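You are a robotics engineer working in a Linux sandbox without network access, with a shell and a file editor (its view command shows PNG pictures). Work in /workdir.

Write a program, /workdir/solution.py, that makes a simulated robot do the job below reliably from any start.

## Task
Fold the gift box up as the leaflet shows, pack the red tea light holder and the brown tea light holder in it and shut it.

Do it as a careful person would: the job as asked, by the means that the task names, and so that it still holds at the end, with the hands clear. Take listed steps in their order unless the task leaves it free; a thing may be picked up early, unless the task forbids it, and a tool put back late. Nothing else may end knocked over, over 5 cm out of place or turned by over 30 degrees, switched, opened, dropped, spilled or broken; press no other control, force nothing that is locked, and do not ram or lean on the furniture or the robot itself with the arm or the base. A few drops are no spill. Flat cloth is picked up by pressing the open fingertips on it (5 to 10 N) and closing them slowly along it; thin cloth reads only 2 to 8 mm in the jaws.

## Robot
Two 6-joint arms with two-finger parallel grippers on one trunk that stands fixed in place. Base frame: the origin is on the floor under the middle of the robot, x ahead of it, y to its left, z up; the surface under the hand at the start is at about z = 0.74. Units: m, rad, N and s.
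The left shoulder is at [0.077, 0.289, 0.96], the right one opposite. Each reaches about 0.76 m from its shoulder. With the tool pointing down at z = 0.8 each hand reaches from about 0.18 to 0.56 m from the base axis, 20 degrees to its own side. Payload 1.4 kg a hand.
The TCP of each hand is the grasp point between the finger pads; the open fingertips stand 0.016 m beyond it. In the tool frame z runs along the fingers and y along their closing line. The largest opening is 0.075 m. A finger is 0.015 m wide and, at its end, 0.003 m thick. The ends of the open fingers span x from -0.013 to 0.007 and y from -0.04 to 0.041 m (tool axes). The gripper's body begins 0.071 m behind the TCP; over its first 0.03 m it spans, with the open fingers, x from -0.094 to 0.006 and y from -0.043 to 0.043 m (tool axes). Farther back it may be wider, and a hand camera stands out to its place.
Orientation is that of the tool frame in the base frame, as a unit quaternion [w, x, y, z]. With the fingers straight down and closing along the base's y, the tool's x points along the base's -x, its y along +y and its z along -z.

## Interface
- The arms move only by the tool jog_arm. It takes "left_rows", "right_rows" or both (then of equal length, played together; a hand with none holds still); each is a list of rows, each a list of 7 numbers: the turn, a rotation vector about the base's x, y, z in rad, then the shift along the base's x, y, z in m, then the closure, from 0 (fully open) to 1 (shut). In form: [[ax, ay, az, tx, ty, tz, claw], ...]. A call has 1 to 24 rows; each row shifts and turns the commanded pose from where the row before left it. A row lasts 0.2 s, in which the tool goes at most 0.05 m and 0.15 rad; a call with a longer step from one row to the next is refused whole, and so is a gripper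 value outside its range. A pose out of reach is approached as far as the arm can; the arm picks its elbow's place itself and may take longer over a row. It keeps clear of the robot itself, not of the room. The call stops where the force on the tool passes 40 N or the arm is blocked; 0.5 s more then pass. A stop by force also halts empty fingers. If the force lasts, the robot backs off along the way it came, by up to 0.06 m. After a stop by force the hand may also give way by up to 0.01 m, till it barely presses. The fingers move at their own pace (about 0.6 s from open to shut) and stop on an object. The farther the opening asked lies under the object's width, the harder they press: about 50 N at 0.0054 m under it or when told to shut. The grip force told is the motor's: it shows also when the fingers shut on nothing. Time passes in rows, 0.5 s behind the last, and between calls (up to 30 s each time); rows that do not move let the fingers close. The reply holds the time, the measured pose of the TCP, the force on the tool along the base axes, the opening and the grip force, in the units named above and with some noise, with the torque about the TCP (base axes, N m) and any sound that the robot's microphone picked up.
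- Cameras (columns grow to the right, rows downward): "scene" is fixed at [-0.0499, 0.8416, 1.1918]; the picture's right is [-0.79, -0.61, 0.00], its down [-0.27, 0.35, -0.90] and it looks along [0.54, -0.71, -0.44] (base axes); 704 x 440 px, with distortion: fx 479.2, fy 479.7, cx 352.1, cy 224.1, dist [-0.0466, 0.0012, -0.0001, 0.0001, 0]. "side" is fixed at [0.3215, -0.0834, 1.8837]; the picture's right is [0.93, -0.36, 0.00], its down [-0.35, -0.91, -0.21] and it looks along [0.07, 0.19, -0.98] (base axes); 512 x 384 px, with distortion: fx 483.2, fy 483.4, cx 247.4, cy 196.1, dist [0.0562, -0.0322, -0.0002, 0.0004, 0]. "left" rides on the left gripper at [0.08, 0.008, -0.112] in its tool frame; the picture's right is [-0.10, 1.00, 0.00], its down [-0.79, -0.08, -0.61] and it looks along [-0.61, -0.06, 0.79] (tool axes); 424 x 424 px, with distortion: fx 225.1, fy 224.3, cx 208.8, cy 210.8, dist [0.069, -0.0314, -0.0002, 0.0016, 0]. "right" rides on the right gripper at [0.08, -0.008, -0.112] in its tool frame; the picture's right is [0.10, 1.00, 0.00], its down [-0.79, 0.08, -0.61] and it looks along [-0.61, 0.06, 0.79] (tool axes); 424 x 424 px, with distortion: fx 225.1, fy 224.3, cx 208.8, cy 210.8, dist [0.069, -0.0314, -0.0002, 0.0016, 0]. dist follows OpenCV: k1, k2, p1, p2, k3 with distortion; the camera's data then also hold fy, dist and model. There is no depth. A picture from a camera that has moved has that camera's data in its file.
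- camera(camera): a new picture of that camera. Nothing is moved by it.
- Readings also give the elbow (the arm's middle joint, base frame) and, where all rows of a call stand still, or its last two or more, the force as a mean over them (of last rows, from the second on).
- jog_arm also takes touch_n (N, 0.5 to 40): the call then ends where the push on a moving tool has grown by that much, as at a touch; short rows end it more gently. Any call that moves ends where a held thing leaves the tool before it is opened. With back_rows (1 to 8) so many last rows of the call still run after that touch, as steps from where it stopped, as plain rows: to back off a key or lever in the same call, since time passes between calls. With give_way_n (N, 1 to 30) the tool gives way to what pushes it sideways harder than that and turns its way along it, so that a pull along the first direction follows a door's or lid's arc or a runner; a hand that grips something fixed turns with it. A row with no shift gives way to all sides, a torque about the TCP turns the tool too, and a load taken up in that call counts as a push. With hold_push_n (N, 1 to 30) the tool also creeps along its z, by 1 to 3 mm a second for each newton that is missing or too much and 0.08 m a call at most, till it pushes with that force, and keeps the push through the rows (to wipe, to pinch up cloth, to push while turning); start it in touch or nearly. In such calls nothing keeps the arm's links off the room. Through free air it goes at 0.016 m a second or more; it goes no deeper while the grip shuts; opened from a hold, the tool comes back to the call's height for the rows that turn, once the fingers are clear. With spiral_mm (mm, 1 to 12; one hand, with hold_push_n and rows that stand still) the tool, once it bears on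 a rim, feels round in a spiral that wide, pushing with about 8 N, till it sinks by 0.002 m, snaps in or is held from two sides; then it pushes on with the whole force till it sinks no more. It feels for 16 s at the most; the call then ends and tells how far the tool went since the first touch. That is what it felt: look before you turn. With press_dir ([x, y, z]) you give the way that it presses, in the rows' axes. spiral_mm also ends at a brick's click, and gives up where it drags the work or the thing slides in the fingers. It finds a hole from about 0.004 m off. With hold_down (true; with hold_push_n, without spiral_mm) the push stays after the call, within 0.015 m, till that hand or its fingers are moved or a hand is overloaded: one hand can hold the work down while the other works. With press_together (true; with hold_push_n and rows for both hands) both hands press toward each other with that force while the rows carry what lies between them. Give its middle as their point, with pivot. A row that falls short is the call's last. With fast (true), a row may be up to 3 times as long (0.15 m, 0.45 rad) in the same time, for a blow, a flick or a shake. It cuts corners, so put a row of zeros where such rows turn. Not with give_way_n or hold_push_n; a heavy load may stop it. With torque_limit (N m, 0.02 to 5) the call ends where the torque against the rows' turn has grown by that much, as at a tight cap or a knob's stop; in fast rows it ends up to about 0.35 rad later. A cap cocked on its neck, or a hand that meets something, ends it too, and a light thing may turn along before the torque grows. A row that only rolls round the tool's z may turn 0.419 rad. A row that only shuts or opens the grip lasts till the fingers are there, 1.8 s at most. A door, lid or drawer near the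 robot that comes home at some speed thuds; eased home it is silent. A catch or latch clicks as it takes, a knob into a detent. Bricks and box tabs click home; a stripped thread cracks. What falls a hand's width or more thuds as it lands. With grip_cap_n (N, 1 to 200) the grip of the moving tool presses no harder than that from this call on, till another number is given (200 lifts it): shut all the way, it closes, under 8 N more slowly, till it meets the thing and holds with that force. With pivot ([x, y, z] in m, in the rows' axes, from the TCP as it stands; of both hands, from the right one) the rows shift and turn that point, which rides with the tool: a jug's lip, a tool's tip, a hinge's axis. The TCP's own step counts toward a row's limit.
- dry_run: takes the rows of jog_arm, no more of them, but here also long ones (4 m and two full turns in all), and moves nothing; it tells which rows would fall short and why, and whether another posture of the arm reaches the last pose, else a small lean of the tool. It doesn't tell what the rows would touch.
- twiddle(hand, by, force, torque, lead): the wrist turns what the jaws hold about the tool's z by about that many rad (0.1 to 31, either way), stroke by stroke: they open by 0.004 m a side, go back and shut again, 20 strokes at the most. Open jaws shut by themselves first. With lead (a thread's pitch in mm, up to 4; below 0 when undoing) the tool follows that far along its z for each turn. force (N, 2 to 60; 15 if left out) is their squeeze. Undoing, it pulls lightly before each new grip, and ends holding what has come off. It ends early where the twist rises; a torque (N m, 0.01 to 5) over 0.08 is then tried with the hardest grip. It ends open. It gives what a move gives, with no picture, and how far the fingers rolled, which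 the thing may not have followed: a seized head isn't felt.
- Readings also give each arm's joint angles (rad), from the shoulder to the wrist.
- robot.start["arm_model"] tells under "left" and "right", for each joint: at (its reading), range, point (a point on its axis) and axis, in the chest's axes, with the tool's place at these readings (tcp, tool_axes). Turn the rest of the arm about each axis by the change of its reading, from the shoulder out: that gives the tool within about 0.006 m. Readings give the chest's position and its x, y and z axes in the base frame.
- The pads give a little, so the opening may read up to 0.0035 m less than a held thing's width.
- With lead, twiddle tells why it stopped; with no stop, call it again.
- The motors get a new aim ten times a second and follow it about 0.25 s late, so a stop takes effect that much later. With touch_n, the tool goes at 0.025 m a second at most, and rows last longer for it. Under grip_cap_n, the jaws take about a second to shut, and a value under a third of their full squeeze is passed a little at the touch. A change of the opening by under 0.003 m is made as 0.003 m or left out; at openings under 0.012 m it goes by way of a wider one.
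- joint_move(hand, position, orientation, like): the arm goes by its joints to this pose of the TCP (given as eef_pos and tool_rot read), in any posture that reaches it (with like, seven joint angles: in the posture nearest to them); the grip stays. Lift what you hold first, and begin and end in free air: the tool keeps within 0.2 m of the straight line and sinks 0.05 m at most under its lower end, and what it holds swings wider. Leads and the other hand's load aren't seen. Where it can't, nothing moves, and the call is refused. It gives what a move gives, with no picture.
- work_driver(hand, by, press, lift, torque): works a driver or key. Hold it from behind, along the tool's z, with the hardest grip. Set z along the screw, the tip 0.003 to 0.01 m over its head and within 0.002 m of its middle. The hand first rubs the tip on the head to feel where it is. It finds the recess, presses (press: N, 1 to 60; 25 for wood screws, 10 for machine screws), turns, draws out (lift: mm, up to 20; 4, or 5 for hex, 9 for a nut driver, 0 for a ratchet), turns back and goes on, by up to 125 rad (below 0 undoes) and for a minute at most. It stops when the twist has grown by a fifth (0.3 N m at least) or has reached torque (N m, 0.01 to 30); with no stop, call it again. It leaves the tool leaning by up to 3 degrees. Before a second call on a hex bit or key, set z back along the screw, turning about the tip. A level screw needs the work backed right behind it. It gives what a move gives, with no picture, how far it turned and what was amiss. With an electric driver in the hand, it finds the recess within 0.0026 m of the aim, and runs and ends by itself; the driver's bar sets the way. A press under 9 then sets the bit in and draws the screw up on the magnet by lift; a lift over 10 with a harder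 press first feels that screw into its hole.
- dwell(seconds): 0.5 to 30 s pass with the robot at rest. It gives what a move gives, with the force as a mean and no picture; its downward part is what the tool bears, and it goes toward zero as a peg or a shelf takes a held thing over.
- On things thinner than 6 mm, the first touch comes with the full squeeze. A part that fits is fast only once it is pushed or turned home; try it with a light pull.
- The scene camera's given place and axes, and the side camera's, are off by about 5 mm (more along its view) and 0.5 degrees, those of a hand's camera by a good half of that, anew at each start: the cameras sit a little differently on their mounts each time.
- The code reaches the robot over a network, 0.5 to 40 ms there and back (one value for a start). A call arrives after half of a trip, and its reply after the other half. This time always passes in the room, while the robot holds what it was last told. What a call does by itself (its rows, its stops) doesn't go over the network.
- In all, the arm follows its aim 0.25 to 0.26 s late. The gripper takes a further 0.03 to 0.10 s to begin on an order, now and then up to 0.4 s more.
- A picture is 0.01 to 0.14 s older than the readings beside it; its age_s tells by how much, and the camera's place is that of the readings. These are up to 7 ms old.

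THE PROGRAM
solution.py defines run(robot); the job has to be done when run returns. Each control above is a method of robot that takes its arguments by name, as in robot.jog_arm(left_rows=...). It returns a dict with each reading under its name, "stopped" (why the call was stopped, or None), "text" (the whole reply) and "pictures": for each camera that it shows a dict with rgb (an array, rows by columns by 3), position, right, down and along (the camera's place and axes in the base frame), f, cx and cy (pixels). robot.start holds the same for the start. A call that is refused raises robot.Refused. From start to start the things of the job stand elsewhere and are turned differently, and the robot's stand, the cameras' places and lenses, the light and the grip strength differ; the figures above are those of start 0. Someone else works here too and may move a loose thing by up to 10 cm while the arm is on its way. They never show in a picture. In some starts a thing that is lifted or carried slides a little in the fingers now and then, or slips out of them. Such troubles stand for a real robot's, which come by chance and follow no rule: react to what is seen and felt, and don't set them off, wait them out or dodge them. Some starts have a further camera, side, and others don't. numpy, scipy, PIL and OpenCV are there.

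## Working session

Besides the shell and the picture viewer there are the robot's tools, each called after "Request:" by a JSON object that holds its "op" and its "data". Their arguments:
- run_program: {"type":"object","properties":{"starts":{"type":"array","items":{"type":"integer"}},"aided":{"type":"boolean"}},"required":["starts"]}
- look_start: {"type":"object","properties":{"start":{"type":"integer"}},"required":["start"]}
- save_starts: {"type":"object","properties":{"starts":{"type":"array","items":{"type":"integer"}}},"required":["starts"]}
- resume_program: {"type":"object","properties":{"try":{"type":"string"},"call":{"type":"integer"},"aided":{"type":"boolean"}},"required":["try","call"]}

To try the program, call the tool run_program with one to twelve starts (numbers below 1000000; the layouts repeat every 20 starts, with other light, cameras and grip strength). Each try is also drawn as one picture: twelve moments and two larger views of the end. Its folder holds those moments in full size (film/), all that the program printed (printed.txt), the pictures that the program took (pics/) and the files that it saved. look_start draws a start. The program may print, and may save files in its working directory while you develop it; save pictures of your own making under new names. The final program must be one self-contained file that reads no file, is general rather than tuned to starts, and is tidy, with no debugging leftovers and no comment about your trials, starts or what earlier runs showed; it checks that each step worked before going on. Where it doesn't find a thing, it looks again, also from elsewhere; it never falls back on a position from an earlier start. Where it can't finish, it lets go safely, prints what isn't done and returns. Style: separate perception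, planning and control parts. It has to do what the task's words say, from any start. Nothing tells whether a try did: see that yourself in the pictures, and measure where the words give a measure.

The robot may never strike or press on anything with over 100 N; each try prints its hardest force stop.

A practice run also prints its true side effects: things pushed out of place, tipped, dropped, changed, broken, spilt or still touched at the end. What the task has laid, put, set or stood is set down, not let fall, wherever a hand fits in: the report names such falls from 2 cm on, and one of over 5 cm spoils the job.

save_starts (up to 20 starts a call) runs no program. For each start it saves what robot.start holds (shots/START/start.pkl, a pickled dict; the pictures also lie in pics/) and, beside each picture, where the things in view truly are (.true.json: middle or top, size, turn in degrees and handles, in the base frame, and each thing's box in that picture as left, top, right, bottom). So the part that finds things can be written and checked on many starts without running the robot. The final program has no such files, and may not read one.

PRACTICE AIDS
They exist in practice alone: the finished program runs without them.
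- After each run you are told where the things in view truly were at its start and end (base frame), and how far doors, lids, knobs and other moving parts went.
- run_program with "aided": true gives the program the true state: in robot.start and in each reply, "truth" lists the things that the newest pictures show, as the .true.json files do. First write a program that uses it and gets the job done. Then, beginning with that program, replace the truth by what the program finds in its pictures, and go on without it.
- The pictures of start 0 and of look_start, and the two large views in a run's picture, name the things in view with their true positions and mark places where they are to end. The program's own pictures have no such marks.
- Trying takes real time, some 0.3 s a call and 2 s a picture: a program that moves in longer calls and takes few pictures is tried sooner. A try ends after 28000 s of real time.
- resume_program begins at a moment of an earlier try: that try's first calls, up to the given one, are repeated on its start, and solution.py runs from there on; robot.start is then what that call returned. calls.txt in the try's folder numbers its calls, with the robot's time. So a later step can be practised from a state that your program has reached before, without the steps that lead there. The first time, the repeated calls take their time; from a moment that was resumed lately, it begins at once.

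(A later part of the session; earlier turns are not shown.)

```bash
cd /workdir && cat src/20_box.py src/40_scene.py src/60_control.py
```

```text
# The blank lies in its own frame: origin in the middle of the floor, half way through the
# card, the lid towards +y.  "near" parts lie towards -x, "far" parts towards +x.
HALF_CARD = 1.5


@dataclass
class Panel:
    parent: str
    hinge: tuple        # middle of the crease
    outward: tuple      # from the crease into the panel
    outline: list       # corners; the edge from the last to the first is the crease


def _mirrored(corners):
    return [(-x, y) for x, y in corners]


def _both_ways(corners):
    return corners + _mirrored(corners)[::-1]


def _panels():
    panels = {"floor": Panel(None, (0, 0), (1, 0), _both_ways([(86.5, -81.8), (86.5, 81.8)]))}
    for name, parent, y, way, corners in (
            ("front wall", "floor", -81.8, -1, [(86.5, -81.8), (87.6, -86), (87.6, -130)]),
            ("wall top", "front wall", -130, -1, [(84, -130), (83.7, -136.6)]),
            ("inner wall", "wall top", -136.6, -1,
             [(83.7, -136.6), (81, -182), (67, -182), (65, -185), (33, -185), (31, -182)]),
            ("back wall", "floor", 81.8, 1, [(86.5, 81.8), (86.5, 129.7)]),
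            ("lid", "back wall", 129.7, 1, [(82.5, 129.7), (82.5, 282.2)]),
            ("flap", "lid", 282.2, 1, [(77.5, 282.2), (65.8, 321.5)])):
        panels[name] = Panel(parent, (0, y), (0, way), _both_ways(corners))
    for end, way in (("near", -1), ("far", 1)):
        for name, parent, hinge, outward, corners in (
                ("side", "floor", (86.5, 0), (1, 0),
                 [(86.5, -78.3), (134.4, -78.3), (134.4, 78.3), (86.5, 78.3)]),
                ("front ear", end + " side", (111, -78.3), (0, -1),
                 [(89.8, -78.3), (89.8, -137.9), (122.4, -137.9), (132.5, -118), (132.5, -78.3)]),
                ("back ear", end + " side", (111, 78.3), (0, 1),
                 [(89.5, 78.3), (89.5, 133.4), (122.5, 133.4), (132.5, 113.4), (132.5, 78.3)]),
                ("wing", "lid", (82.5, 215), (1, 0),
                 [(82.5, 135.5), (91.7, 137.7), (103.2, 147.3), (113.3, 161.8), (122.2, 179.3),
                  (122.2, 259.6), (82.5, 275.5)])):
            panels[f"{end} {name}"] = Panel(parent, (way * hinge[0], hinge[1]),
                                            (way * outward[0], outward[1]),
                                            corners if way > 0 else _mirrored(corners))
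    return panels


class Blank:
    """The panels of the box, hinged to one another, and points along their edges."""

    SLOT = (29.5, 66.0, -75.0)

    def __init__(self):
        self.panels = _panels()
        self.names = list(self.panels)
        self.index = {name: i for i, name in enumerate(self.names)}
        self.parent = np.array([self.index.get(p.parent, 0) for p in self.panels.values()])
        self.origin = np.array([(*p.hinge, 0) for p in self.panels.values()], float)
        self.outward = np.array([(*p.outward, 0) for p in self.panels.values()], float)
        self.axis = np.cross(self.outward, Z)
        self.corners = [np.c_[p.outline, np.zeros(len(p.outline))] for p in self.panels.values()]
        self.moved_by = np.zeros((len(self.names),) * 2, bool)
        for i in range(1, len(self.names)):
            self.moved_by[i] = self.moved_by[self.parent[i]]
            self.moved_by[i, i] = True
        self.corner = np.array([-140.0, -190.0])
        self.labels = np.full((1040, 560), -1, np.int16)
        for i, panel in enumerate(self.panels.values()):
            pixels = np.round((np.array(panel.outline) - self.corner) * 2).astype(np.int32)
            cv2.fillPoly(self.labels, [pixels], i)
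        self._sample_edges()
        rows, columns = np.mgrid[3:1040:16, 3:560:16].reshape(2, -1)
        inside = self.labels[rows, columns] >= 0
        self.face_panel = self.labels[rows, columns][inside]
        self.face_point = np.c_[np.c_[columns, rows][inside] / 2 + self.corner, np.zeros(inside.sum())]

    def _sample_edges(self, spacing=3.0):
        samples = []
        for i, corners in enumerate(self.corners):
            for k, (a, b) in enumerate(zip(corners, np.roll(corners, -1, 0))):
                length = np.linalg.norm(b - a)
                along, crease = (b - a) / length, k == len(corners) - 1 and i > 0
                out = np.cross(along, Z)
                out = -out if self.label_at(((a + b) / 2 + 1.2 * out)[:2]) == i else out
                for point in a + np.arange(2.5, length - 2, spacing)[:, None] * along:
                    if crease or (i > 0 and self.label_at((point + out)[:2]) < 0):
                        samples.append((i, crease, point, out))
        for x in np.arange(self.SLOT[0] + 3, self.SLOT[1] - 2, spacing):
            samples += [(0, True, np.array([way * x, self.SLOT[2], 0]), Y) for way in (-1, 1)]
        self.edge_panel, self.edge_crease, self.edge_point, self.edge_out = map(np.array, zip(*samples))

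    def label_at(self, xy):
        cell = np.nan_to_num(np.round((xy - self.corner) * 2)).clip(0, (559, 1039)).astype(int)
        return self.labels[cell[..., 1], cell[..., 0]]

    def fold(self, box, radians):
        """For each panel, the motion from the flat blank's frame to the base frame."""
        poses = [box]
        for i in range(1, len(self.names)):
            poses.append(poses[self.parent[i]] @ pivot(turn(self.axis[i], radians[i]), self.origin[i]))
        return np.array(poses)

    def crease_frame(self, poses, name):
        """Frame on a crease, fixed to the parent panel: x outward, y along the crease, z inward."""
        i = self.index[name]
        axes = np.c_[self.outward[i], -self.axis[i], Z]
        return poses[self.parent[i]] @ frame(axes, self.origin[i])

    def first_hit(self, poses, eye, targets):
        """The panel that each sight line meets first (-1: none), and the share of the way there."""
        back = inverse(poses)
        start = place(back, eye)[:, None]
        way = carry(back, targets) - start
        share = -start[..., 2] / np.where(abs(way[..., 2]) < 1e-9, 1e-9, way[..., 2])
        label = self.label_at(start[..., :2] + share[..., None] * way[..., :2])
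        share = np.where((label == np.arange(len(poses))[:, None]) & (share > 0), share, np.inf)
        return np.where(np.isfinite(share.min(0)), share.argmin(0), -1), share.min(0)


BLANK = Blank()


HOLDER_RADIUS = 28.5
HOLDER_HEIGHT = 19.0


@dataclass
class Holder:
    """A tea light holder as one view shows it; `foot` is the middle of its underside."""

    colour: str
    foot: np.ndarray
    clarity: float


def find_holders(view, centre, reach):
    """The holders within reach of a point, at its level: white wax in a ring of red or brown wood."""
    cell, height = 1.5, centre[2] + HOLDER_HEIGHT - 1
    count = 2 * int((reach + 45) / cell)
    wax, wood, ground, shown, red = (view.from_above(image, centre, height, cell, count) for image in
                                     (view.wax, view.wood, view.table | view.card, view.usable, view.redness))
    radius = np.hypot(*np.mgrid[-30:31, -30:31]) * cell

    def share(image, inner, outer):
        band = (radius >= inner) & (radius < outer)
        return cv2.filter2D(image, -1, np.float32(band / band.sum()))

    clarity = share(wax, 0, 15) * share(wood, 22, 26) * (share(shown, 19, 24) > 0.93) * (share(ground, 35, 45) > 0.3)
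    holders, (rows, columns) = [], np.ogrid[:count, :count]
    while clarity.max() > 0.5:
        row, column = np.unravel_index(clarity.argmax(), clarity.shape)
        distance = np.hypot(rows - row, columns - column) * cell
        moments = cv2.moments(wax * (distance < 25))
        middle = np.array([moments["m10"], moments["m01"]]) / moments["m00"]
        colour = "red" if np.percentile(red[(distance > 22) & (distance < 26)], 70) > 0.55 else "brown"
        holders.append(Holder(colour, centre + np.r_[(middle - count // 2) * cell, 0], clarity.max()))
        clarity[distance < 45] = 0
    return holders


class Room:
    """What stands on the table round the box, as a height for every spot.

    Until it has been surveyed, the whole table counts as crowded and the leaflets as near.
    """

    CELL = 5.0
    CORNER = np.array([60.0, -800.0, TABLE])
    SHAPE = (140, 340, 70)
    CROWDED = 150.0
    LEAFLET_SLOPE = 2.6
    LEAFLET_HEIGHT = 300.0

    def __init__(self):
        self.x, self.y, self.z = (low + self.CELL * np.arange(n) for low, n in zip(self.CORNER, self.SHAPE))
        self.front = 230.0
        self.heights = np.maximum(self.CROWDED, self._bank(np.full(len(self.y), 455.0), 575.0))
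        self.furnish([])

    def _bank(self, foot, wall):
        """The heights of leaflets that lean back from a foot line, and of the wall behind them."""
        heights = np.clip((self.x[:, None] - foot) * self.LEAFLET_SLOPE, 0, self.LEAFLET_HEIGHT)
        return np.where(self.x[:, None] > wall, np.inf, heights)

    def _round(self, point, radius):
        return np.hypot(self.x[:, None] - point[0], self.y - point[1]) < radius

    def survey(self, views, poses, holders):
        """Carve away all space through which some view shows bare table or the blank.

        Views that disagree a little would carve a small thing away, so on the table itself they vote.
        """
        levels = np.arange(0, self.CROWDED + 1, 10)
        points = np.stack(np.meshgrid(self.x, self.y, TABLE + levels, indexing="ij"), -1)
        free, table, votes = np.zeros(points.shape[:3], bool), np.zeros(points.shape[:2], bool), 0
        free[..., -1] = True
        for view in views:
            blank = cv2.dilate(draw_box(poses, view.pixels, view.usable.shape), np.ones((9, 9), np.uint8)) > 0
            bare = cv2.medianBlur(np.uint8(view.table | (view.card & blank)), 3)
            bare = cv2.morphologyEx(bare, cv2.MORPH_CLOSE, np.ones((4, 4), np.uint8))
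            pixels = view.pixels(points)
            free |= view.sample(cv2.erode(bare, np.ones((5, 5), np.uint8)), pixels, 0) > 0
            table |= view.sample(cv2.medianBlur(np.uint8(view.table), 5), pixels[:, :, 0], 0) > 0
            steep = unit(view.pose[:3, 3] - points[:, :, 0])[..., 2].clip(0) ** 4
            votes += steep * view.sample(view.usable * (1 - 1.3 * bare), pixels[:, :, 0], 0)
        heights, known = levels[free.argmax(-1)], np.zeros(table.shape, bool)
        self.front = np.percentile(self.x[table.argmax(0)][table.sum(0) > 20], 25)
        for holder in holders:
            known |= self._round(holder.foot, HOLDER_RADIUS + np.where(heights > 30, 17, 32))
        blank = draw_box(poses, lambda p: (p - self.CORNER)[:, 1::-1] / self.CELL, heights.shape)
        known |= binary_dilation(blank, np.ones((5, 5)))
        heights[known] = 0
        first, foot = self.x[(heights == 0).argmax(0)], self.x[::-1][(heights[::-1] == 0).argmax(0)]
        known |= (self.x[:, None] < self.front + 100) | (self.x[:, None] > foot - 25)
        heights = np.maximum(heights, 20 * binary_opening((votes > 0) & ~known, np.ones((2, 2))))
        wall = max(np.percentile(foot, 90), np.percentile(foot[abs(self.y) < 450], 30) + 105)
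        heights = np.where(self.x[:, None] > np.minimum(foot, wall), self._bank(foot, wall), heights)
        heights[self.x[:, None] < np.clip(first, self.front + 20, self.front + 60)] = 0
        self.heights = heights
        self.furnish(holders)

    def furnish(self, holders, slack=0):
        """Work out the distance from every point to the things, these holders included, and add some slack."""
        heights = self.heights.copy()
        for holder in holders:
            heights[self._round(holder.foot, HOLDER_RADIUS)] = HOLDER_HEIGHT + 2
        distance = distance_transform_edt(self.z - TABLE >= heights[..., None], self.CELL)
        self.distance = np.uint8((distance + slack).clip(0, 255))

    def clearance(self, points):
        cells = ((points - self.CORNER) / self.CELL + 0.5).astype(int).clip(0, np.array(self.SHAPE) - 1)
        return self.distance[cells[..., 0], cells[..., 1], cells[..., 2]].astype(float)


# ======================================================================================
# Control
# ======================================================================================

class Halted(Exception):
    """The robot stopped a move or could not follow it."""


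class Body:
    """Moves the arms to aims and takes pictures, keeping the tracker in step."""

    def __init__(self, robot):
        self.robot, self.reply = robot, robot.start
        self.arms = {side: Arm(robot.start["arm_model"][side], robot.start["chest position"]) for side in SIDES}
        self.tracker = Tracker(self.arms)
        self.planner = Planner(self.tracker)
        self.command = {side: self.read_pose(side) for side in SIDES}
        self.wanted_opening = {side: OPEN for side in SIDES}
        self.mount_shifts = {side: [] for side in SIDES}
        self.table_colours = {side: [] for side in SIDES}
        self.lenses = {}
        self.holding = {}
        self.clicks = 0

    def read_pose(self, side):
        w, x, y, z = self.reply[side + "_tool_rot"]
        return frame(Rotation.from_quat([x, y, z, w]).as_matrix(), 1000 * np.array(self.reply[side + "_eef_pos"]))

    def reading(self, side):
        """The joint angles as read, less what the links give under the present load."""
        q, aimed = self.arms[side].solve(np.array([self.read_pose(side), self.command[side]]))
        if np.isnan(q).any():
            return np.array(self.reply[side + "_joint angles"])[Arm.JOINTS]
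        return q - Arm.FLEX * np.nan_to_num(aimed - q)

    def opening(self, side):
        return 1000 * self.reply[side + "_gripper_width"]

    def pose(self, side):
        return self.tracker.hand_pose(side, self.reading(side))

    def here(self, side):
        return Aim(self.pose(side), self.wanted_opening[side])

    def force(self, side, point):
        """The force that a point of the tool exerts, judged by how far the joints trail their aim."""
        arm, q = self.arms[side], self.reading(side)
        torque = Arm.STIFFNESS * (arm.solve(self.command[side]) - q) / (1 + Arm.FLEX)
        weight = 1 / np.array([0.4, 0.7, 0.5, 0.06, 0.06, 0.08])
        leverage = arm.leverage(q, place(arm.pose(q), point))
        return np.linalg.lstsq(leverage * weight[:, None], np.nan_to_num(torque) * weight, rcond=None)[0]

    def lag(self, side):
        """How far a hand's point is from where it was last sent."""
        sent = self.holding[side]
        return np.linalg.norm(place(self.pose(side), sent.point) - place(sent.pose, sent.point))

    def _rows(self, paths, step):
        """Rows that take each hand through its aims, in step with the other hand.

        Also gives the commanded poses before and after the rows, and the aim that each row is heading for.
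        """
        goals = {side: self.arms[side].pose(self.planner.joints(side, aims)[1]) for side, aims in paths.items()}
        if np.isnan(list(goals.values())).any():
            raise Halted("an aim is out of reach")
        rows, commands, heading_for = {side: [] for side in paths}, {side: [self.command[side]] for side in paths}, []
        for k in range(len(next(iter(paths.values())))):
            ways = {side: way_between(commands[side][-1], goals[side][k]) for side in paths}
            count = 1 + int(max(max(np.linalg.norm(way[:3]) / 0.14, np.linalg.norm(way[3:]) / step)
                                for way in ways.values()))
            heading_for += [k] * count
            for side, aims in paths.items():
                start, opening = commands[side][-1], aims[k - 1].opening if k else self.wanted_opening[side]
                for share in np.arange(1, count + 1) / count:
                    closure = np.clip(1 - (opening + share * (aims[k].opening - opening)) / OPEN, 0, 1)
                    rows[side].append(np.r_[ways[side] / np.repeat([count, 1000 * count], 3), closure].tolist())
                    commands[side].append(blend(start, goals[side][k], share))
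        return rows, commands, heading_for

    def _fall_short(self, last_rows, report):
        """Work out where the commands stand after a row, given by its two ends, was not followed to its end."""
        short = 1000 * float((re.findall(r"short by ([\d.]+) m", report) or [0])[0])
        for side, (start, end) in last_rows.items():
            self.command[side] = blend(end, start, min(short / (np.linalg.norm(end[:3, 3] - start[:3, 3]) + 0.1), 1))

    def move_together(self, paths, step=8.0, grip=None, slips=0):
        """Take hands through their aims, by at most `step` a row, with the grip limited to `grip` newtons.

        Card that folds between the jaws feels like a thing slipping out; so many `slips` are passed over.
        """
        rows, commands, heading_for = self._rows(paths, step)
        options = {} if grip is None else {"grip_cap_n": grip}
        for first in range(0, len(heading_for), 24):
            batch = {side + "_rows": rows[side][first:first + 24] for side in rows}
            self.reply = self.robot.jog_arm(**batch, **options)
            self.clicks += self.reply.get("heard", "").count("click")
            trouble = self.reply["stopped"] or next((v for k, v in self.reply.items() if "reach" in k), "")
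            row = min(first + int((re.findall(r"row (\d+)", trouble) or [24])[0]), len(heading_for)) - 1
            for side in paths:
                self.command[side], self.wanted_opening[side] = commands[side][row + 1], OPEN * (1 - rows[side][row][6])
            if self.reply["stopped"]:
                self.command = {side: self.read_pose(side) for side in SIDES}
            elif trouble:
                self._fall_short({side: commands[side][row:row + 2] for side in paths}, trouble)
            if slips and "left the tool" in trouble:
                note("slip", row)
                for side in set(self.holding) - set(paths):
                    self.move(side, [self.holding[side]])
                return self.move_together({side: aims[heading_for[row]:] for side, aims in paths.items()},
                                          step, grip, slips - 1)
            if trouble:
                raise Halted(trouble)
        self.holding.update({side: aims[-1] for side, aims in paths.items()})

    def move(self, side, aims, step=8.0, grip=None, slips=0):
        self.move_together({side: aims}, step, grip, slips)

    def servo(self, aims, limit, step=6.0, grip=None):
        """Go to an aim with each hand, leading it by what it now trails, up to about `limit` newtons."""
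        paths = {}
        for side, aim in aims.items():
            arm, reading = self.arms[side], self.reading(side)
            most = limit * np.linalg.norm(arm.leverage(reading, place(arm.pose(reading), aim.point)), axis=1)
            lead = np.clip(arm.solve(self.command[side]) - reading, -most / Arm.STIFFNESS, most / Arm.STIFFNESS)
            pose = self.tracker.hand_pose(side, self.tracker.joints_for(side, aim.pose)[1] + lead)
            paths[side] = [Aim(pose, aim.opening, point=aim.point)]
        self.move_together(paths, step, grip, slips=5)

    def glide(self, side, aims, step=20.0):
        """Move through free air; the next move then starts from where the hand has truly come to rest."""
        try:
            self.move(side, aims, step)
        except Halted:
            self.planner.missed[side].append(aims[-1].pose)
            raise
        self.command[side] = self.read_pose(side)
        del self.holding[side]

    def settle(self, side, aim, step=20.0):
        """Go through free air to an aim and correct what the joints' friction leaves."""
        for _ in range(3):
            self.glide(side, [aim], step)
            if np.linalg.norm(place(self.pose(side), aim.point) - place(aim.pose, aim.point)) < 2.0:
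                break

    def rise(self, side, ahead=0.0, height=75.0):
        """Lift a hand until its fingertips are that high above the table, first going so far away from the trunk."""
        here = self.here(side).moved(frame(origin=X * ahead))
        lowest = carry(here.pose, fingertip(np.array([-1, 1]), self.opening(side)))[:, 2].min()
        if ahead or lowest < TABLE + height - 8:
            self.glide(side, [here.raised(4)] * (ahead > 0) + [here.raised(max(TABLE + height - lowest, 4))])

    def _route(self, side, aim):
        second, arm = other(side), self.arms[other(side)]
        joints = np.array([self.reading(second), arm.solve(self.command[second])])
        spheres = arm.spheres(np.where(np.isnan(joints), joints[0], joints), self.opening(second))
        opening = max(aim.opening, self.opening(side))
        return self.planner.route(side, self.reading(side), aim, opening, spheres.reshape(-1, 3))

    def travel(self, side, aim, make_way=True):
        """Go through free air to an aim, if need be after sending the other arm out of the way."""
        for attempt in range(3):
            try:
                self.rise(side, 15 * attempt)
                route, room = self._route(side, aim)
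                if make_way and (room < 0.6 or attempt):
                    self.park(other(side))
                    route, room = self._route(side, aim)
                if room > 0:
                    return self.glide(side, route, 45.0)
            except Halted:
                pass
        raise Halted("no free way")

    def wait(self, seconds):
        for part in np.diff(np.r_[0:seconds:30, seconds]):
            self.reply = self.robot.dwell(seconds=float(part))

    def place_view(self, view):
        """Give a view the best pose now known for it."""
        if self.mount_shifts[view.side]:
            view.mount = frame(origin=np.median(self.mount_shifts[view.side], 0)) @ view.given_mount
        view.pose = self.tracker.camera_pose(view)

    def view(self, side):
        """A new picture from a hand's camera."""
        picture, second = self.robot.camera(camera=side)["pictures"][side], other(side)
        view = HandView(picture, side, self.reading(side), self.read_pose(side))
        shifts, colours = self.mount_shifts[side], self.table_colours[side]
        if self.opening(side) > OPEN - 0.5 and len(shifts) < 7 and self.pose(side)[2, 3] > TABLE + 50:
            shifts += [shift for shift in [mount_shift(view)] if shift is not None]
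        self.place_view(view)
        view.hide_own_hand(self.opening(side))
        if side not in self.lenses:
            self.lenses[side] = deepcopy(view)
        true = self.reading(second) + self.tracker.state[Tracker.OFFSETS[second]]
        view.hide_spheres(self.arms[second].spheres(true, self.opening(second)), SPHERE_RADII)
        if len(colours) < 5:
            colours.append(view.table_colour())
        view.classify(np.median(colours, 0))
        return view

    def view_of(self, target, sides=SIDES, **where):
        """A picture of a point of the table from above."""
        options = self.planner.rate_card_room(viewing_options(np.array(target, float), **where), spare=2)
        plan = self.planner.choose(options, sides=sides)
        if plan.side is None:
            raise Halted("no place to look from")
        self.travel(plan.side, plan.work.aims[0])
        return self.view(plan.side)

    def park(self, side):
        way = 1 if side == "left" else -1
        aim = tip_aim(np.eye(4), (235, way * 520, 925), spin(Z, way * 55 + 90) @ attitude(1), OPEN)
        if np.linalg.norm(aim.pose[:3, 3] - self.pose(side)[:3, 3]) > 30:
            self.travel(side, aim, make_way=False)

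    def back_out(self, side):
        """Move a hand a little way up and back along its fingers, by plain steps that need no plan."""
        row = [0.0, 0.0, 0.0, *(0.005 * (Z - self.read_pose(side)[:3, 2])), 1 - self.wanted_opening[side] / OPEN]
        self.reply = self.robot.jog_arm(**{side + "_rows": [row] * 3})
        self.command[side] = self.read_pose(side)

    def let_go(self, side):
        """Ease a hand off whatever it touches or holds and lift it clear."""
        for attempt in range(5):
            try:
                ease = 12 * (self.opening(side) > 1)
                loose = Aim(self.pose(side), min(max(self.opening(side) + ease, self.wanted_opening[side]), OPEN))
                self.glide(side, [loose] * 4 + [loose.backed(ease)] * (attempt == 0), 8)
                self.rise(side, 10 * attempt)
                return self.glide(side, [Aim(self.pose(side), OPEN)] * 3)
            except Halted:
                self.back_out(side)
```

```bash
cd /workdir && sed -n 1,420p src/50_planning.py
```

```text
# ======================================================================================
# Planning
# ======================================================================================

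@dataclass
class Aim:
    """A pose of a hand, its opening, and the force that it exerts at a point of the tool."""

    pose: np.ndarray
    opening: float
    force: np.ndarray = field(default_factory=lambda: np.zeros(3))
    point: np.ndarray = field(default_factory=lambda: fingertip(0, 0.0))

    def moved(self, motion):
        return Aim(motion @ self.pose, self.opening, rotate(motion[:3, :3], self.force), self.point)

    def raised(self, height):
        return Aim(frame(origin=Z * height) @ self.pose, self.opening, point=self.point)

    def backed(self, distance):
        return Aim(self.pose @ frame(origin=-Z * distance), self.opening, point=self.point)


def attitude(flip, roll=0.0, pitch=0.0):
    """Fingers down and closing along x, finger `flip` towards +x.

    Roll lifts that finger by turning about y; pitch leans the hand about its closing line.
    """
    return spin(-Y, roll) @ np.c_[flip * Y, flip * X, -Z] @ spin(Y, pitch)


def tip_aim(site, at, rotation, opening, finger=0, force=(0, 0, 0), squeeze=0.0):
    """The aim that puts a fingertip at a point; point, rotation and force are in the site's frame."""
    point = fingertip(finger, opening)
    point[0] = 4.0 if rotation[2, 0] < 0.05 else -3.0
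    local = Aim(frame(rotation, at - rotate(rotation, point)), max(opening - squeeze, 0.0),
                np.array(force, float), point)
    return local.moved(site)


def leaning(leans, yaws=8, ways=8):
    """Attitudes with the fingers down, turned and leant every way, each with its lean."""
    return [(spin(rotate(spin(Z, way), X), lean) @ spin(Z, yaw) @ attitude(1), lean)
            for lean in leans for way in np.arange(ways if lean else 1) * 360 / ways
            for yaw in np.arange(yaws) * 360 / yaws]


def body_clearance(centres):
    """Clearance from the robot's own base plate, as its guard reckons it."""
    height = abs(centres[..., 2] - np.mean(PLATE_HEIGHTS)) - np.ptp(PLATE_HEIGHTS) / 2
    beyond = np.stack([centres[..., 0] - PLATE_FRONT, height], -1) - 16
    distance = np.linalg.norm(np.maximum(beyond, 0), axis=-1) + np.minimum(beyond.max(-1), 0)
    return (distance - SPHERE_RADII).min(-1) + 16


def arm_clearance(centres, others):
    """Clearance between two arms, as the robot's guard reckons it."""
    a, b = np.float32(centres[..., BULKY, :] - 500), np.float32(others[..., BULKY, :] - 500)
    squares = dot(a, a)[..., :, None] + dot(b, b)[..., None, :] - 2 * a @ np.swapaxes(b, -1, -2)
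    radii = np.float32(SPHERE_RADII[BULKY])
    return (np.sqrt(abs(squares)) - (radii[:, None] + radii)).min((-1, -2)) + 16


def other(side):
    return SIDES[side == "left"]


@dataclass
class Option:
    """One way of doing a step: the choices made, its key aims, its rating, and how many last aims need no help."""

    choice: object
    aims: list
    cost: float = 0.0
    room: float = 1.0
    alone: int = 0


@dataclass
class Plan:
    """Which hand works in which way, how the other one helps, and the merit of that."""

    merit: float = -np.inf
    side: str = None
    work: Option = None
    help: Option = None


class Planner:
    """Rates aims by how much room the arm has there: 1 is ample, 0 just touches a limit."""

    def __init__(self, tracker):
        self.tracker, self.room = tracker, Room()
        self.missed = {side: [] for side in SIDES}

    def joints(self, side, aims, motions=np.eye(4)):
        """True and commanded joint angles for the aims, carried along by each of the motions."""
        motions = motions[..., None, :, :]
        poses = motions @ np.array([aim.pose for aim in aims])
        forces = rotate(motions[..., :3, :3], [aim.force for aim in aims])
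        true, reading = self.tracker.joints_for(side, poses)
        return true, reading + self.tracker.arms[side].lead(true, place(poses, [aim.point for aim in aims]), forces)

    def room_at(self, side, true, commanded, openings):
        arm = self.tracker.arms[side]
        room = (np.minimum(arm.margin(commanded), arm.margin(true)) - 0.03) / 0.12
        fit = room > 0
        openings = np.broadcast_to(openings, room.shape)[fit]
        guard = (body_clearance(arm.spheres(commanded[fit], openings)) - 4) / 20
        things = (self.room.clearance(arm.spheres(true[fit], openings)) - SPHERE_RADII).min(-1) / 15
        room[fit] = np.minimum(room[fit], np.minimum(guard, things))
        return np.minimum(room, 1.0)

    def card(self, touched=(), poses=None):
        """A search tree of points on the raised panels, but for the named ones."""
        poses = self.tracker.panel_poses() if poses is None else poses
        panels = np.r_[BLANK.face_panel, BLANK.edge_panel]
        points = place(poses[panels], np.r_[BLANK.face_point, BLANK.edge_point])
        kept = ~np.isin(panels, [BLANK.index[name] for name in touched]) & (points[:, 2] > TABLE + 8)
        return cKDTree(np.r_[points[kept], np.zeros((1, 3))])

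    @staticmethod
    def card_room(card, poses, openings):
        """Room between the hand and the table or the card."""
        centres = carry(poses, hand_spheres(openings))
        radii = SPHERE_RADII[:centres.shape[-2]]
        room = np.minimum((centres[..., 2] - radii - TABLE)[..., radii > 10].min(-1),
                          (card.query(centres, distance_upper_bound=60)[0] - radii).min(-1))
        return (room + 2) / 8

    def rate_card_room(self, options, touched=(), poses=None, spare=0.0):
        """Limit the options' room to what the card leaves, and drop those that are left with none."""
        card = self.card(touched, poses)
        for option in options:
            places = np.array([aim.pose for aim in option.aims])
            room = self.card_room(card, places, [aim.opening for aim in option.aims])
            option.room = min(option.room, room.min() - spare)
        return [option for option in options if option.room > 0.15]

    def merits(self, side, options, motions=np.eye(4)):
        """For each motion of the box and each option, the least room along its aims less its cost."""
        if motions.ndim == 3 and len(motions) > 16:
            return np.concatenate([self.merits(side, options, motions[k:k + 16]) for k in range(0, len(motions), 16)])
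        aims = [aim for option in options for aim in option.aims]
        room = self.room_at(side, *self.joints(side, aims, motions), [aim.opening for aim in aims])
        tips = np.array([carry(aim.pose, fingertip([-1, 1], aim.opening)) for aim in aims])
        inside = place(motions[..., None, None, :, :], tips)[..., 0].min(-1) - self.room.front
        room = np.where([aim.force[2] < -5 for aim in aims], np.minimum(room, inside / 20 - 0.2), room)
        starts = np.cumsum([0] + [len(option.aims) for option in options[:-1]])
        room = np.minimum(np.minimum.reduceat(room, starts, -1), [option.room for option in options])
        misgivings = np.maximum.reduceat(self._misgivings(side, aims, motions), starts, -1)
        return np.where(room > 0.15, room - misgivings - [option.cost for option in options], -np.inf)

    def _misgivings(self, side, aims, motions):
        """A cost for aims that are like those which this hand has failed to reach through free air."""
        poses = motions[..., None, :, :] @ np.array([aim.pose for aim in aims])
        unlike = [np.linalg.norm((poses - pose) / (1, 1, 1, 100), axis=(-2, -1)) for pose in self.missed[side]]
        return 0.3 * np.maximum(1 - np.reshape(unlike, (-1, *poses.shape[:-2])), 0).sum(0)

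    def _swept(self, side, options, motion):
        """For each option, the arm's spheres at its aims, both as they truly are and as they are commanded."""
        aims = [aim for option in options for aim in option.aims]
        spheres = self.tracker.arms[side].spheres(np.array(self.joints(side, aims, motion)), [a.opening for a in aims])
        return spheres.reshape(2, len(options), -1, *spheres.shape[-2:]).swapaxes(0, 1)

    def choose(self, works, helps=None, motion=np.eye(4), sides=SIDES, to_beat=-np.inf):
        """The best plan for the box as it stands, or as it would stand after a motion."""
        best = Plan(to_beat)
        for side in sides if works and helps != [] else ():
            merits = self.merits(side, works, motion)
            if helps is None:
                best = max(best, Plan(merits.max(), side, works[merits.argmax()]), key=lambda plan: plan.merit)
                continue
            help_merits = self.merits(other(side), helps, motion)
            ranked = [k for k in np.argsort(-help_merits)[:120] if help_merits[k] > best.merit]
            if not ranked or merits.max() <= best.merit:
                continue
            helpers = self._swept(other(side), [helps[k] for k in ranked], motion)
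            for i in np.argsort(-merits)[:25]:
                if merits[i] <= best.merit:
                    break
                worker = self._swept(side, [works[i]], motion)[0, :, :len(works[i].aims) - works[i].alone]
                apart = arm_clearance(worker[:, :, None], helpers[:, :, None]).min((1, 2, 3))
                together = np.minimum(merits[i], help_merits[ranked]) - np.maximum(1 - apart / 50, 0)
                together[apart < 15] = -np.inf
                if together.max() > best.merit:
                    best = Plan(together.max(), side, works[i], helps[ranked[together.argmax()]])
        return best

    def still_fits(self, plan, name):
        """Whether a stroke that was planned earlier still has room."""
        site = BLANK.crease_frame(self.tracker.panel_poses(), name)
        option = Option(plan.work.choice, plan.work.choice.key_aims(site)[:len(plan.work.aims)])
        return self.merits(plan.side, [option])[0] > 0

    def route(self, side, reading, aim, opening, others):
        """Aims that lead through free air from the present joint readings to the aim, and their room.

        The straight way in joint space is compared with many that pass through two via points.
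        """
        arm, card = self.tracker.arms[side], self.card()
        ends = np.array([self.tracker.hand_pose(side, reading), aim.pose])
        goal = self.tracker.joints_for(side, aim.pose)[1]
        chance = np.random.default_rng(0)
        shifts = chance.normal(size=(160, 2, 3)) * (80, 80, 110) * chance.random((160, 1, 1))
        shifts[..., 2] = abs(shifts[..., 2])
        shifts[:8] = np.arange(8)[:, None, None] * 25 * Z
        vias = self.tracker.joints_for(side, frame(origin=shifts) @ ends)[1]
        vias = vias[~np.isnan(vias).any((1, 2))]
        if not len(vias):
            return [], -np.inf
        paths = np.concatenate([np.linspace(reading, vias[:, 0], 5), np.linspace(vias[:, 0], vias[:, 1], 21)[1:],
                                np.linspace(vias[:, 1], goal, 5)[1:]]).swapaxes(0, 1)
        poses = self.tracker.hand_pose(side, paths)
        spheres = arm.spheres(paths, opening)
        apart = cKDTree(others).query(spheres, k=6)
        room = np.min([self.room_at(side, paths + self.tracker.state[Tracker.OFFSETS[side]], paths, opening),
                       self.card_room(card, frame(origin=-10 * Z) @ poses, opening),
                       (poses[..., 2, 3] - ends[:, 2, 3].min() + 18) / 12], 0)
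        room += np.maximum(0.5 - room[:, :1], 0) * np.clip(1.6 - np.arange(29) / 5, 0, 1)
        room += np.maximum(1 - room[:, -1:], 0) * (np.arange(29) > 24)
        apart = ((apart[0] - np.tile(SPHERE_RADII, 2)[apart[1]]).min(-1) - SPHERE_RADII + 10).min(-1) / 25
        room = np.minimum(np.minimum(room, apart), 1)[:, 1:].min(1)
        best = np.argmax(room - np.linalg.norm(np.diff(poses[..., :3, 3], axis=1), axis=-1).sum(1) / 1000)
        kept = paths[best, [*range(4, 25, 2), 28]]
        kept = kept[np.r_[abs(np.diff(kept, axis=0)).max(1) > 1e-3, True]]
        return [Aim(pose, aim.opening) for pose in self.tracker.hand_pose(side, kept)], room[best]


@dataclass
class Stroke:
    """One hand folds a panel: the inner finger pins its parent down while the outer one swings it up.

    Points are in the crease's frame.  The hand rolls about the inner fingertip, which stands
    `inset` inside the crease.  A low panel is dragged up by friction on its edge; a steep one
    is pushed over by closing the jaws.
    """

    length: float
    flip: int
    pitch: float
    along: float
    roll: float
    press: float
    grip: float

    STEEP = 35.0

    def inset(self, angle):
        return min(67 - polar(self.length, angle)[0], 46.0)

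    def gap(self, inset, roll, angle):
        """The opening at which the outer finger holds the panel at this angle."""
        face = np.linspace((0, 0), polar(self.length, angle), 97) + polar(HALF_CARD, angle - 90) + (inset, -HALF_CARD)
        return np.where(face @ polar(1, roll + 90) >= -3.0 * (angle < 90), face @ polar(1, roll), -np.inf).max()

    def first_roll(self, start):
        return -3.0 if start < 8 else 0.0

    def course(self, inset, start, goal):
        """Pairs of the hand's roll and the panel's angle, from its start towards a goal."""
        first = self.first_roll(start)
        if start > self.STEEP:
            angles = np.linspace(start, goal, 2 + int((goal - start) / 8))[1:]
            rolls = np.minimum(np.maximum(angles - 82, np.minimum((angles - start) / 3, 8)), self.roll)
            return [(roll, angle) for roll, angle in zip(rolls, angles) if self.gap(inset, roll, angle) > 12]
        rolls = np.linspace(first, self.roll - 6 * (start < 8), 9)[1:]
        height = (polar(self.length, start) + (inset, -HALF_CARD)) @ polar(1, first + 90)
        lifts = height - np.array([inset, -HALF_CARD]) @ polar(1, rolls + 90)
        return list(zip(rolls, np.minimum(rolls + np.degrees(np.arcsin(np.minimum(lifts / self.length, 1))), goal)))

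    def aim(self, site, inset, roll, opening, press=0.0, push=0.0, squeeze=0.0):
        return tip_aim(site, (-inset, self.along, HALF_CARD), attitude(self.flip, roll, self.pitch),
                       opening, -self.flip, (-push, 0, -press), squeeze)

    def key_aims(self, site, all_the_way=True):
        first = self.inset(0)
        late = [self.aim(site, 45, self.roll, opening, self.press, 3) for opening in (60, 25) if all_the_way]
        return [self.aim(site, first - 10, -3, OPEN).raised(65), self.aim(site, first, -3, OPEN, self.press, 3),
                self.aim(site, first, self.roll, 55, self.press, 3), *late]


# For each kind of panel: its length, the grip that drags it up, and places along its crease.  The grip on
# the wall top is light, as a hard one would buckle the next crease instead.
STROKES = {"side": (47.9, 13, (0, -25, 25, -50, 50)), "wing": (39.7, 13, (0, -15, 15)),
           "flap": (39.3, 13, (0, -30, 30)), "wall top": (52.0, 9, (0, -15, 15))}


def moving_with(name):
    return [n for n, moved in zip(BLANK.names, BLANK.moved_by[:, BLANK.index[name]]) if moved]


def stroke_options(planner, name, setbacks=(), press=20.0):
    """Ways to stroke a panel; those that have met with setbacks count for less."""
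    length, grip, places = next(value for key, value in STROKES.items() if name.endswith(key))
    site = BLANK.crease_frame(planner.tracker.panel_poses(), name)
    options = []
    for flip, pitch, along, roll in product((1, -1), (0, -12, 12, -24, 24, -34, 34), places, (38, 32, 24)):
        stroke = Stroke(length, flip, pitch, along, roll, press, grip)
        cost = abs(pitch) / 100 + abs(along) / 400 + (38 - roll) / 30
        cost += sum(0.07 + 0.07 * (failed.pitch == pitch) for failed in setbacks if failed.flip == flip)
        options.append(Option(stroke, stroke.key_aims(site, name != "wall top"), cost))
    touched = moving_with(name) + ["near front ear", "far front ear"] * (name != "wall top")
    return planner.rate_card_room(options, touched)


def pin_options(planner, spots, force, leans=(0, 20, 38), touched=()):
    """Ways for shut fingers to pin the blank down at one of some spots, each given with its cost."""
    options = []
    for (x, y, cost), (rotation, lean) in product(spots, leaning(leans, 4, 6)):
        aim = tip_aim(planner.tracker.box, (x, y, HALF_CARD), rotation, 0.0, force=(0, 0, -force))
        options.append(Option(None, [aim.raised(60), aim], cost + lean / 200))
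    return planner.rate_card_room(options, touched, spare=0.7)


@dataclass
class Twist:
    """The jaws take an ear by its top edge and turn it round its crease, up to `limit`, holding its side upright."""

    name: str
    flip: int
    pitch: float
    limit: float

    DEPTH = 14.0
    HALF_HEIGHT = 21.5

    @staticmethod
    def site(tracker, name):
        return BLANK.crease_frame(posed(tracker, **{BLANK.panels[name].parent: 89}), name)

    def aim(self, site, angle, opening):
        up, along = Y * np.sign(site[2, 1]), self.flip * rotate(spin(-Y, angle), X)
        rotation = np.c_[along, np.cross(-up, along), -up] @ spin(Y, self.pitch)
        tip = along * self.flip * (34 + 6 * self.flip) + up * (self.HALF_HEIGHT - self.DEPTH)
        return Aim(frame(rotation, tip - rotate(rotation, Z * TIP_Z)), opening, point=Z * TIP_Z).moved(site)


def twist_options(planner, name, goal):
    site, start, options = Twist.site(planner.tracker, name), planner.tracker.angle(name), []
    limits = [goal] + [limit for limit in (105, 75) if start + 60 < limit < goal]
    for flip, pitch, limit in product((1, -1), (0, -12, 12, -24, 24), limits):
        twist = Twist(name, flip, pitch, limit)
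        first = twist.aim(site, start, 34)
        aims = [first.raised(45), first] + [twist.aim(site, a, 0) for a in np.linspace(start, limit, 4)[1:]]
        options.append(Option(twist, aims, abs(pitch) / 100 + 0.2 * (limit < goal) + 0.1 * (limit < 100 < goal)))
    return planner.rate_card_room(options, [name, BLANK.panels[name].parent])


@dataclass
class RollOver:
    """Two passes of one hand that make the double front wall.  Points are in the frame of its crease.

    In the first, the outer finger goes under the inner wall and lifts the front wall by it.  The jaws
    then clamp the wall top and the inner wall together, so that only the outer of their two creases
    is broken; the inner one keeps its spring, which later drives the tabs into their slots.  In the
    second pass the outer finger holds the front wall up while the inner one folds the inner wall
    down, and both squeeze.
    """

    flip: int
    pitch: float
    along: float
    roll: float
    turn: float = 0.0

    READY = 50.0
    PINCH = 28.0
    LOW = 4.0

    def aim(self, site, tip, roll, opening, force=(0, 0)):
        """The aim that has the outer fingertip at a point."""
        return tip_aim(site, (tip[0], self.along, tip[1]), attitude(self.flip, roll, self.pitch), opening,
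                       self.flip, (force[0], 0, force[1]))

    def lifting(self, site, wall, bend, push=0.0, back_off=0.0):
        """The aim with the outer fingertip on the inner wall, at these angles of the front wall and of the fold."""
        tip = polar(48.2, wall) + polar(36, wall + bend) + polar(HALF_CARD + back_off, wall + bend - 90)
        return self.aim(site, np.maximum(tip, (-99, self.LOW)), self.roll, 30, polar(push, wall + bend + 90))

    def approach(self, site, wall, bend):
        """Aims from free air to the inner wall; while that lies low they lead in under its edge."""
        x, z = polar(48.2, wall) + polar(52, wall + bend)
        if z > 40:
            return [self.lifting(site, wall, bend, back_off=distance) for distance in (18, 4)]
        return [self.aim(site, (x + offset, max(z - 20, self.LOW)), self.roll, 30) for offset in (14, -9)]

    def clamping(self, site, wall, roll, opening, depth=2.0, press=0.0):
        """The aim with the jaws on the wall top and the inner wall, their tips so far beyond its crease."""
        tip = polar(48.2, wall) - polar(depth, roll + 90) + polar(min(opening, HALF_CARD), roll)
        return self.aim(site, tip, roll, opening, (0, -press))

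    def clamping_roll(self, bend):
        return max(self.roll, self.PINCH + bend - 92)

    def creasing(self, site, bend):
        """Aims that turn the clamped wall top over while the front wall is laid low."""
        steps = np.linspace((self.PINCH, self.clamping_roll(bend), 2, 5), (6, self.turn, -1, 12), 12)
        return [self.clamping(site, wall, roll, 0, depth, press) for wall, roll, depth, press in steps]

    def raising(self, site, angle, push=0.0, back_off=0.0):
        """The aim that holds the wall at an angle: first on the finger's flat, then on its tip."""
        slope = self.roll + 90
        if angle < slope:
            tip = polar(50.5, angle + 3) - 18 * polar(1, slope)
        else:
            tip = polar(np.interp(angle, (slope, 90), (33, 35)), angle) + polar(HALF_CARD, angle - 90)
        return self.aim(site, np.maximum(tip + (back_off, 0), (0, self.LOW)), self.roll, OPEN, polar(push, angle + 90))

    def folding(self, site):
        steps = ((34, self.roll, 60), (34, self.roll, 47), (34, -27, 44), (32, -13, 41), (28, -3, 37), (24, 0, 30),
                 (18, 0, 28), (12, 0, 28), (8, 0, 28))
        return [self.aim(site, (0, height), roll, opening) for height, roll, opening in steps]

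    def squeezing(self, site, roll, opening, press):
        """The aim that has the double wall between the jaws; rolling inwards then draws the inner wall down."""
        return self.aim(site, (HALF_CARD, 12), roll, opening, (-3, -press))
```

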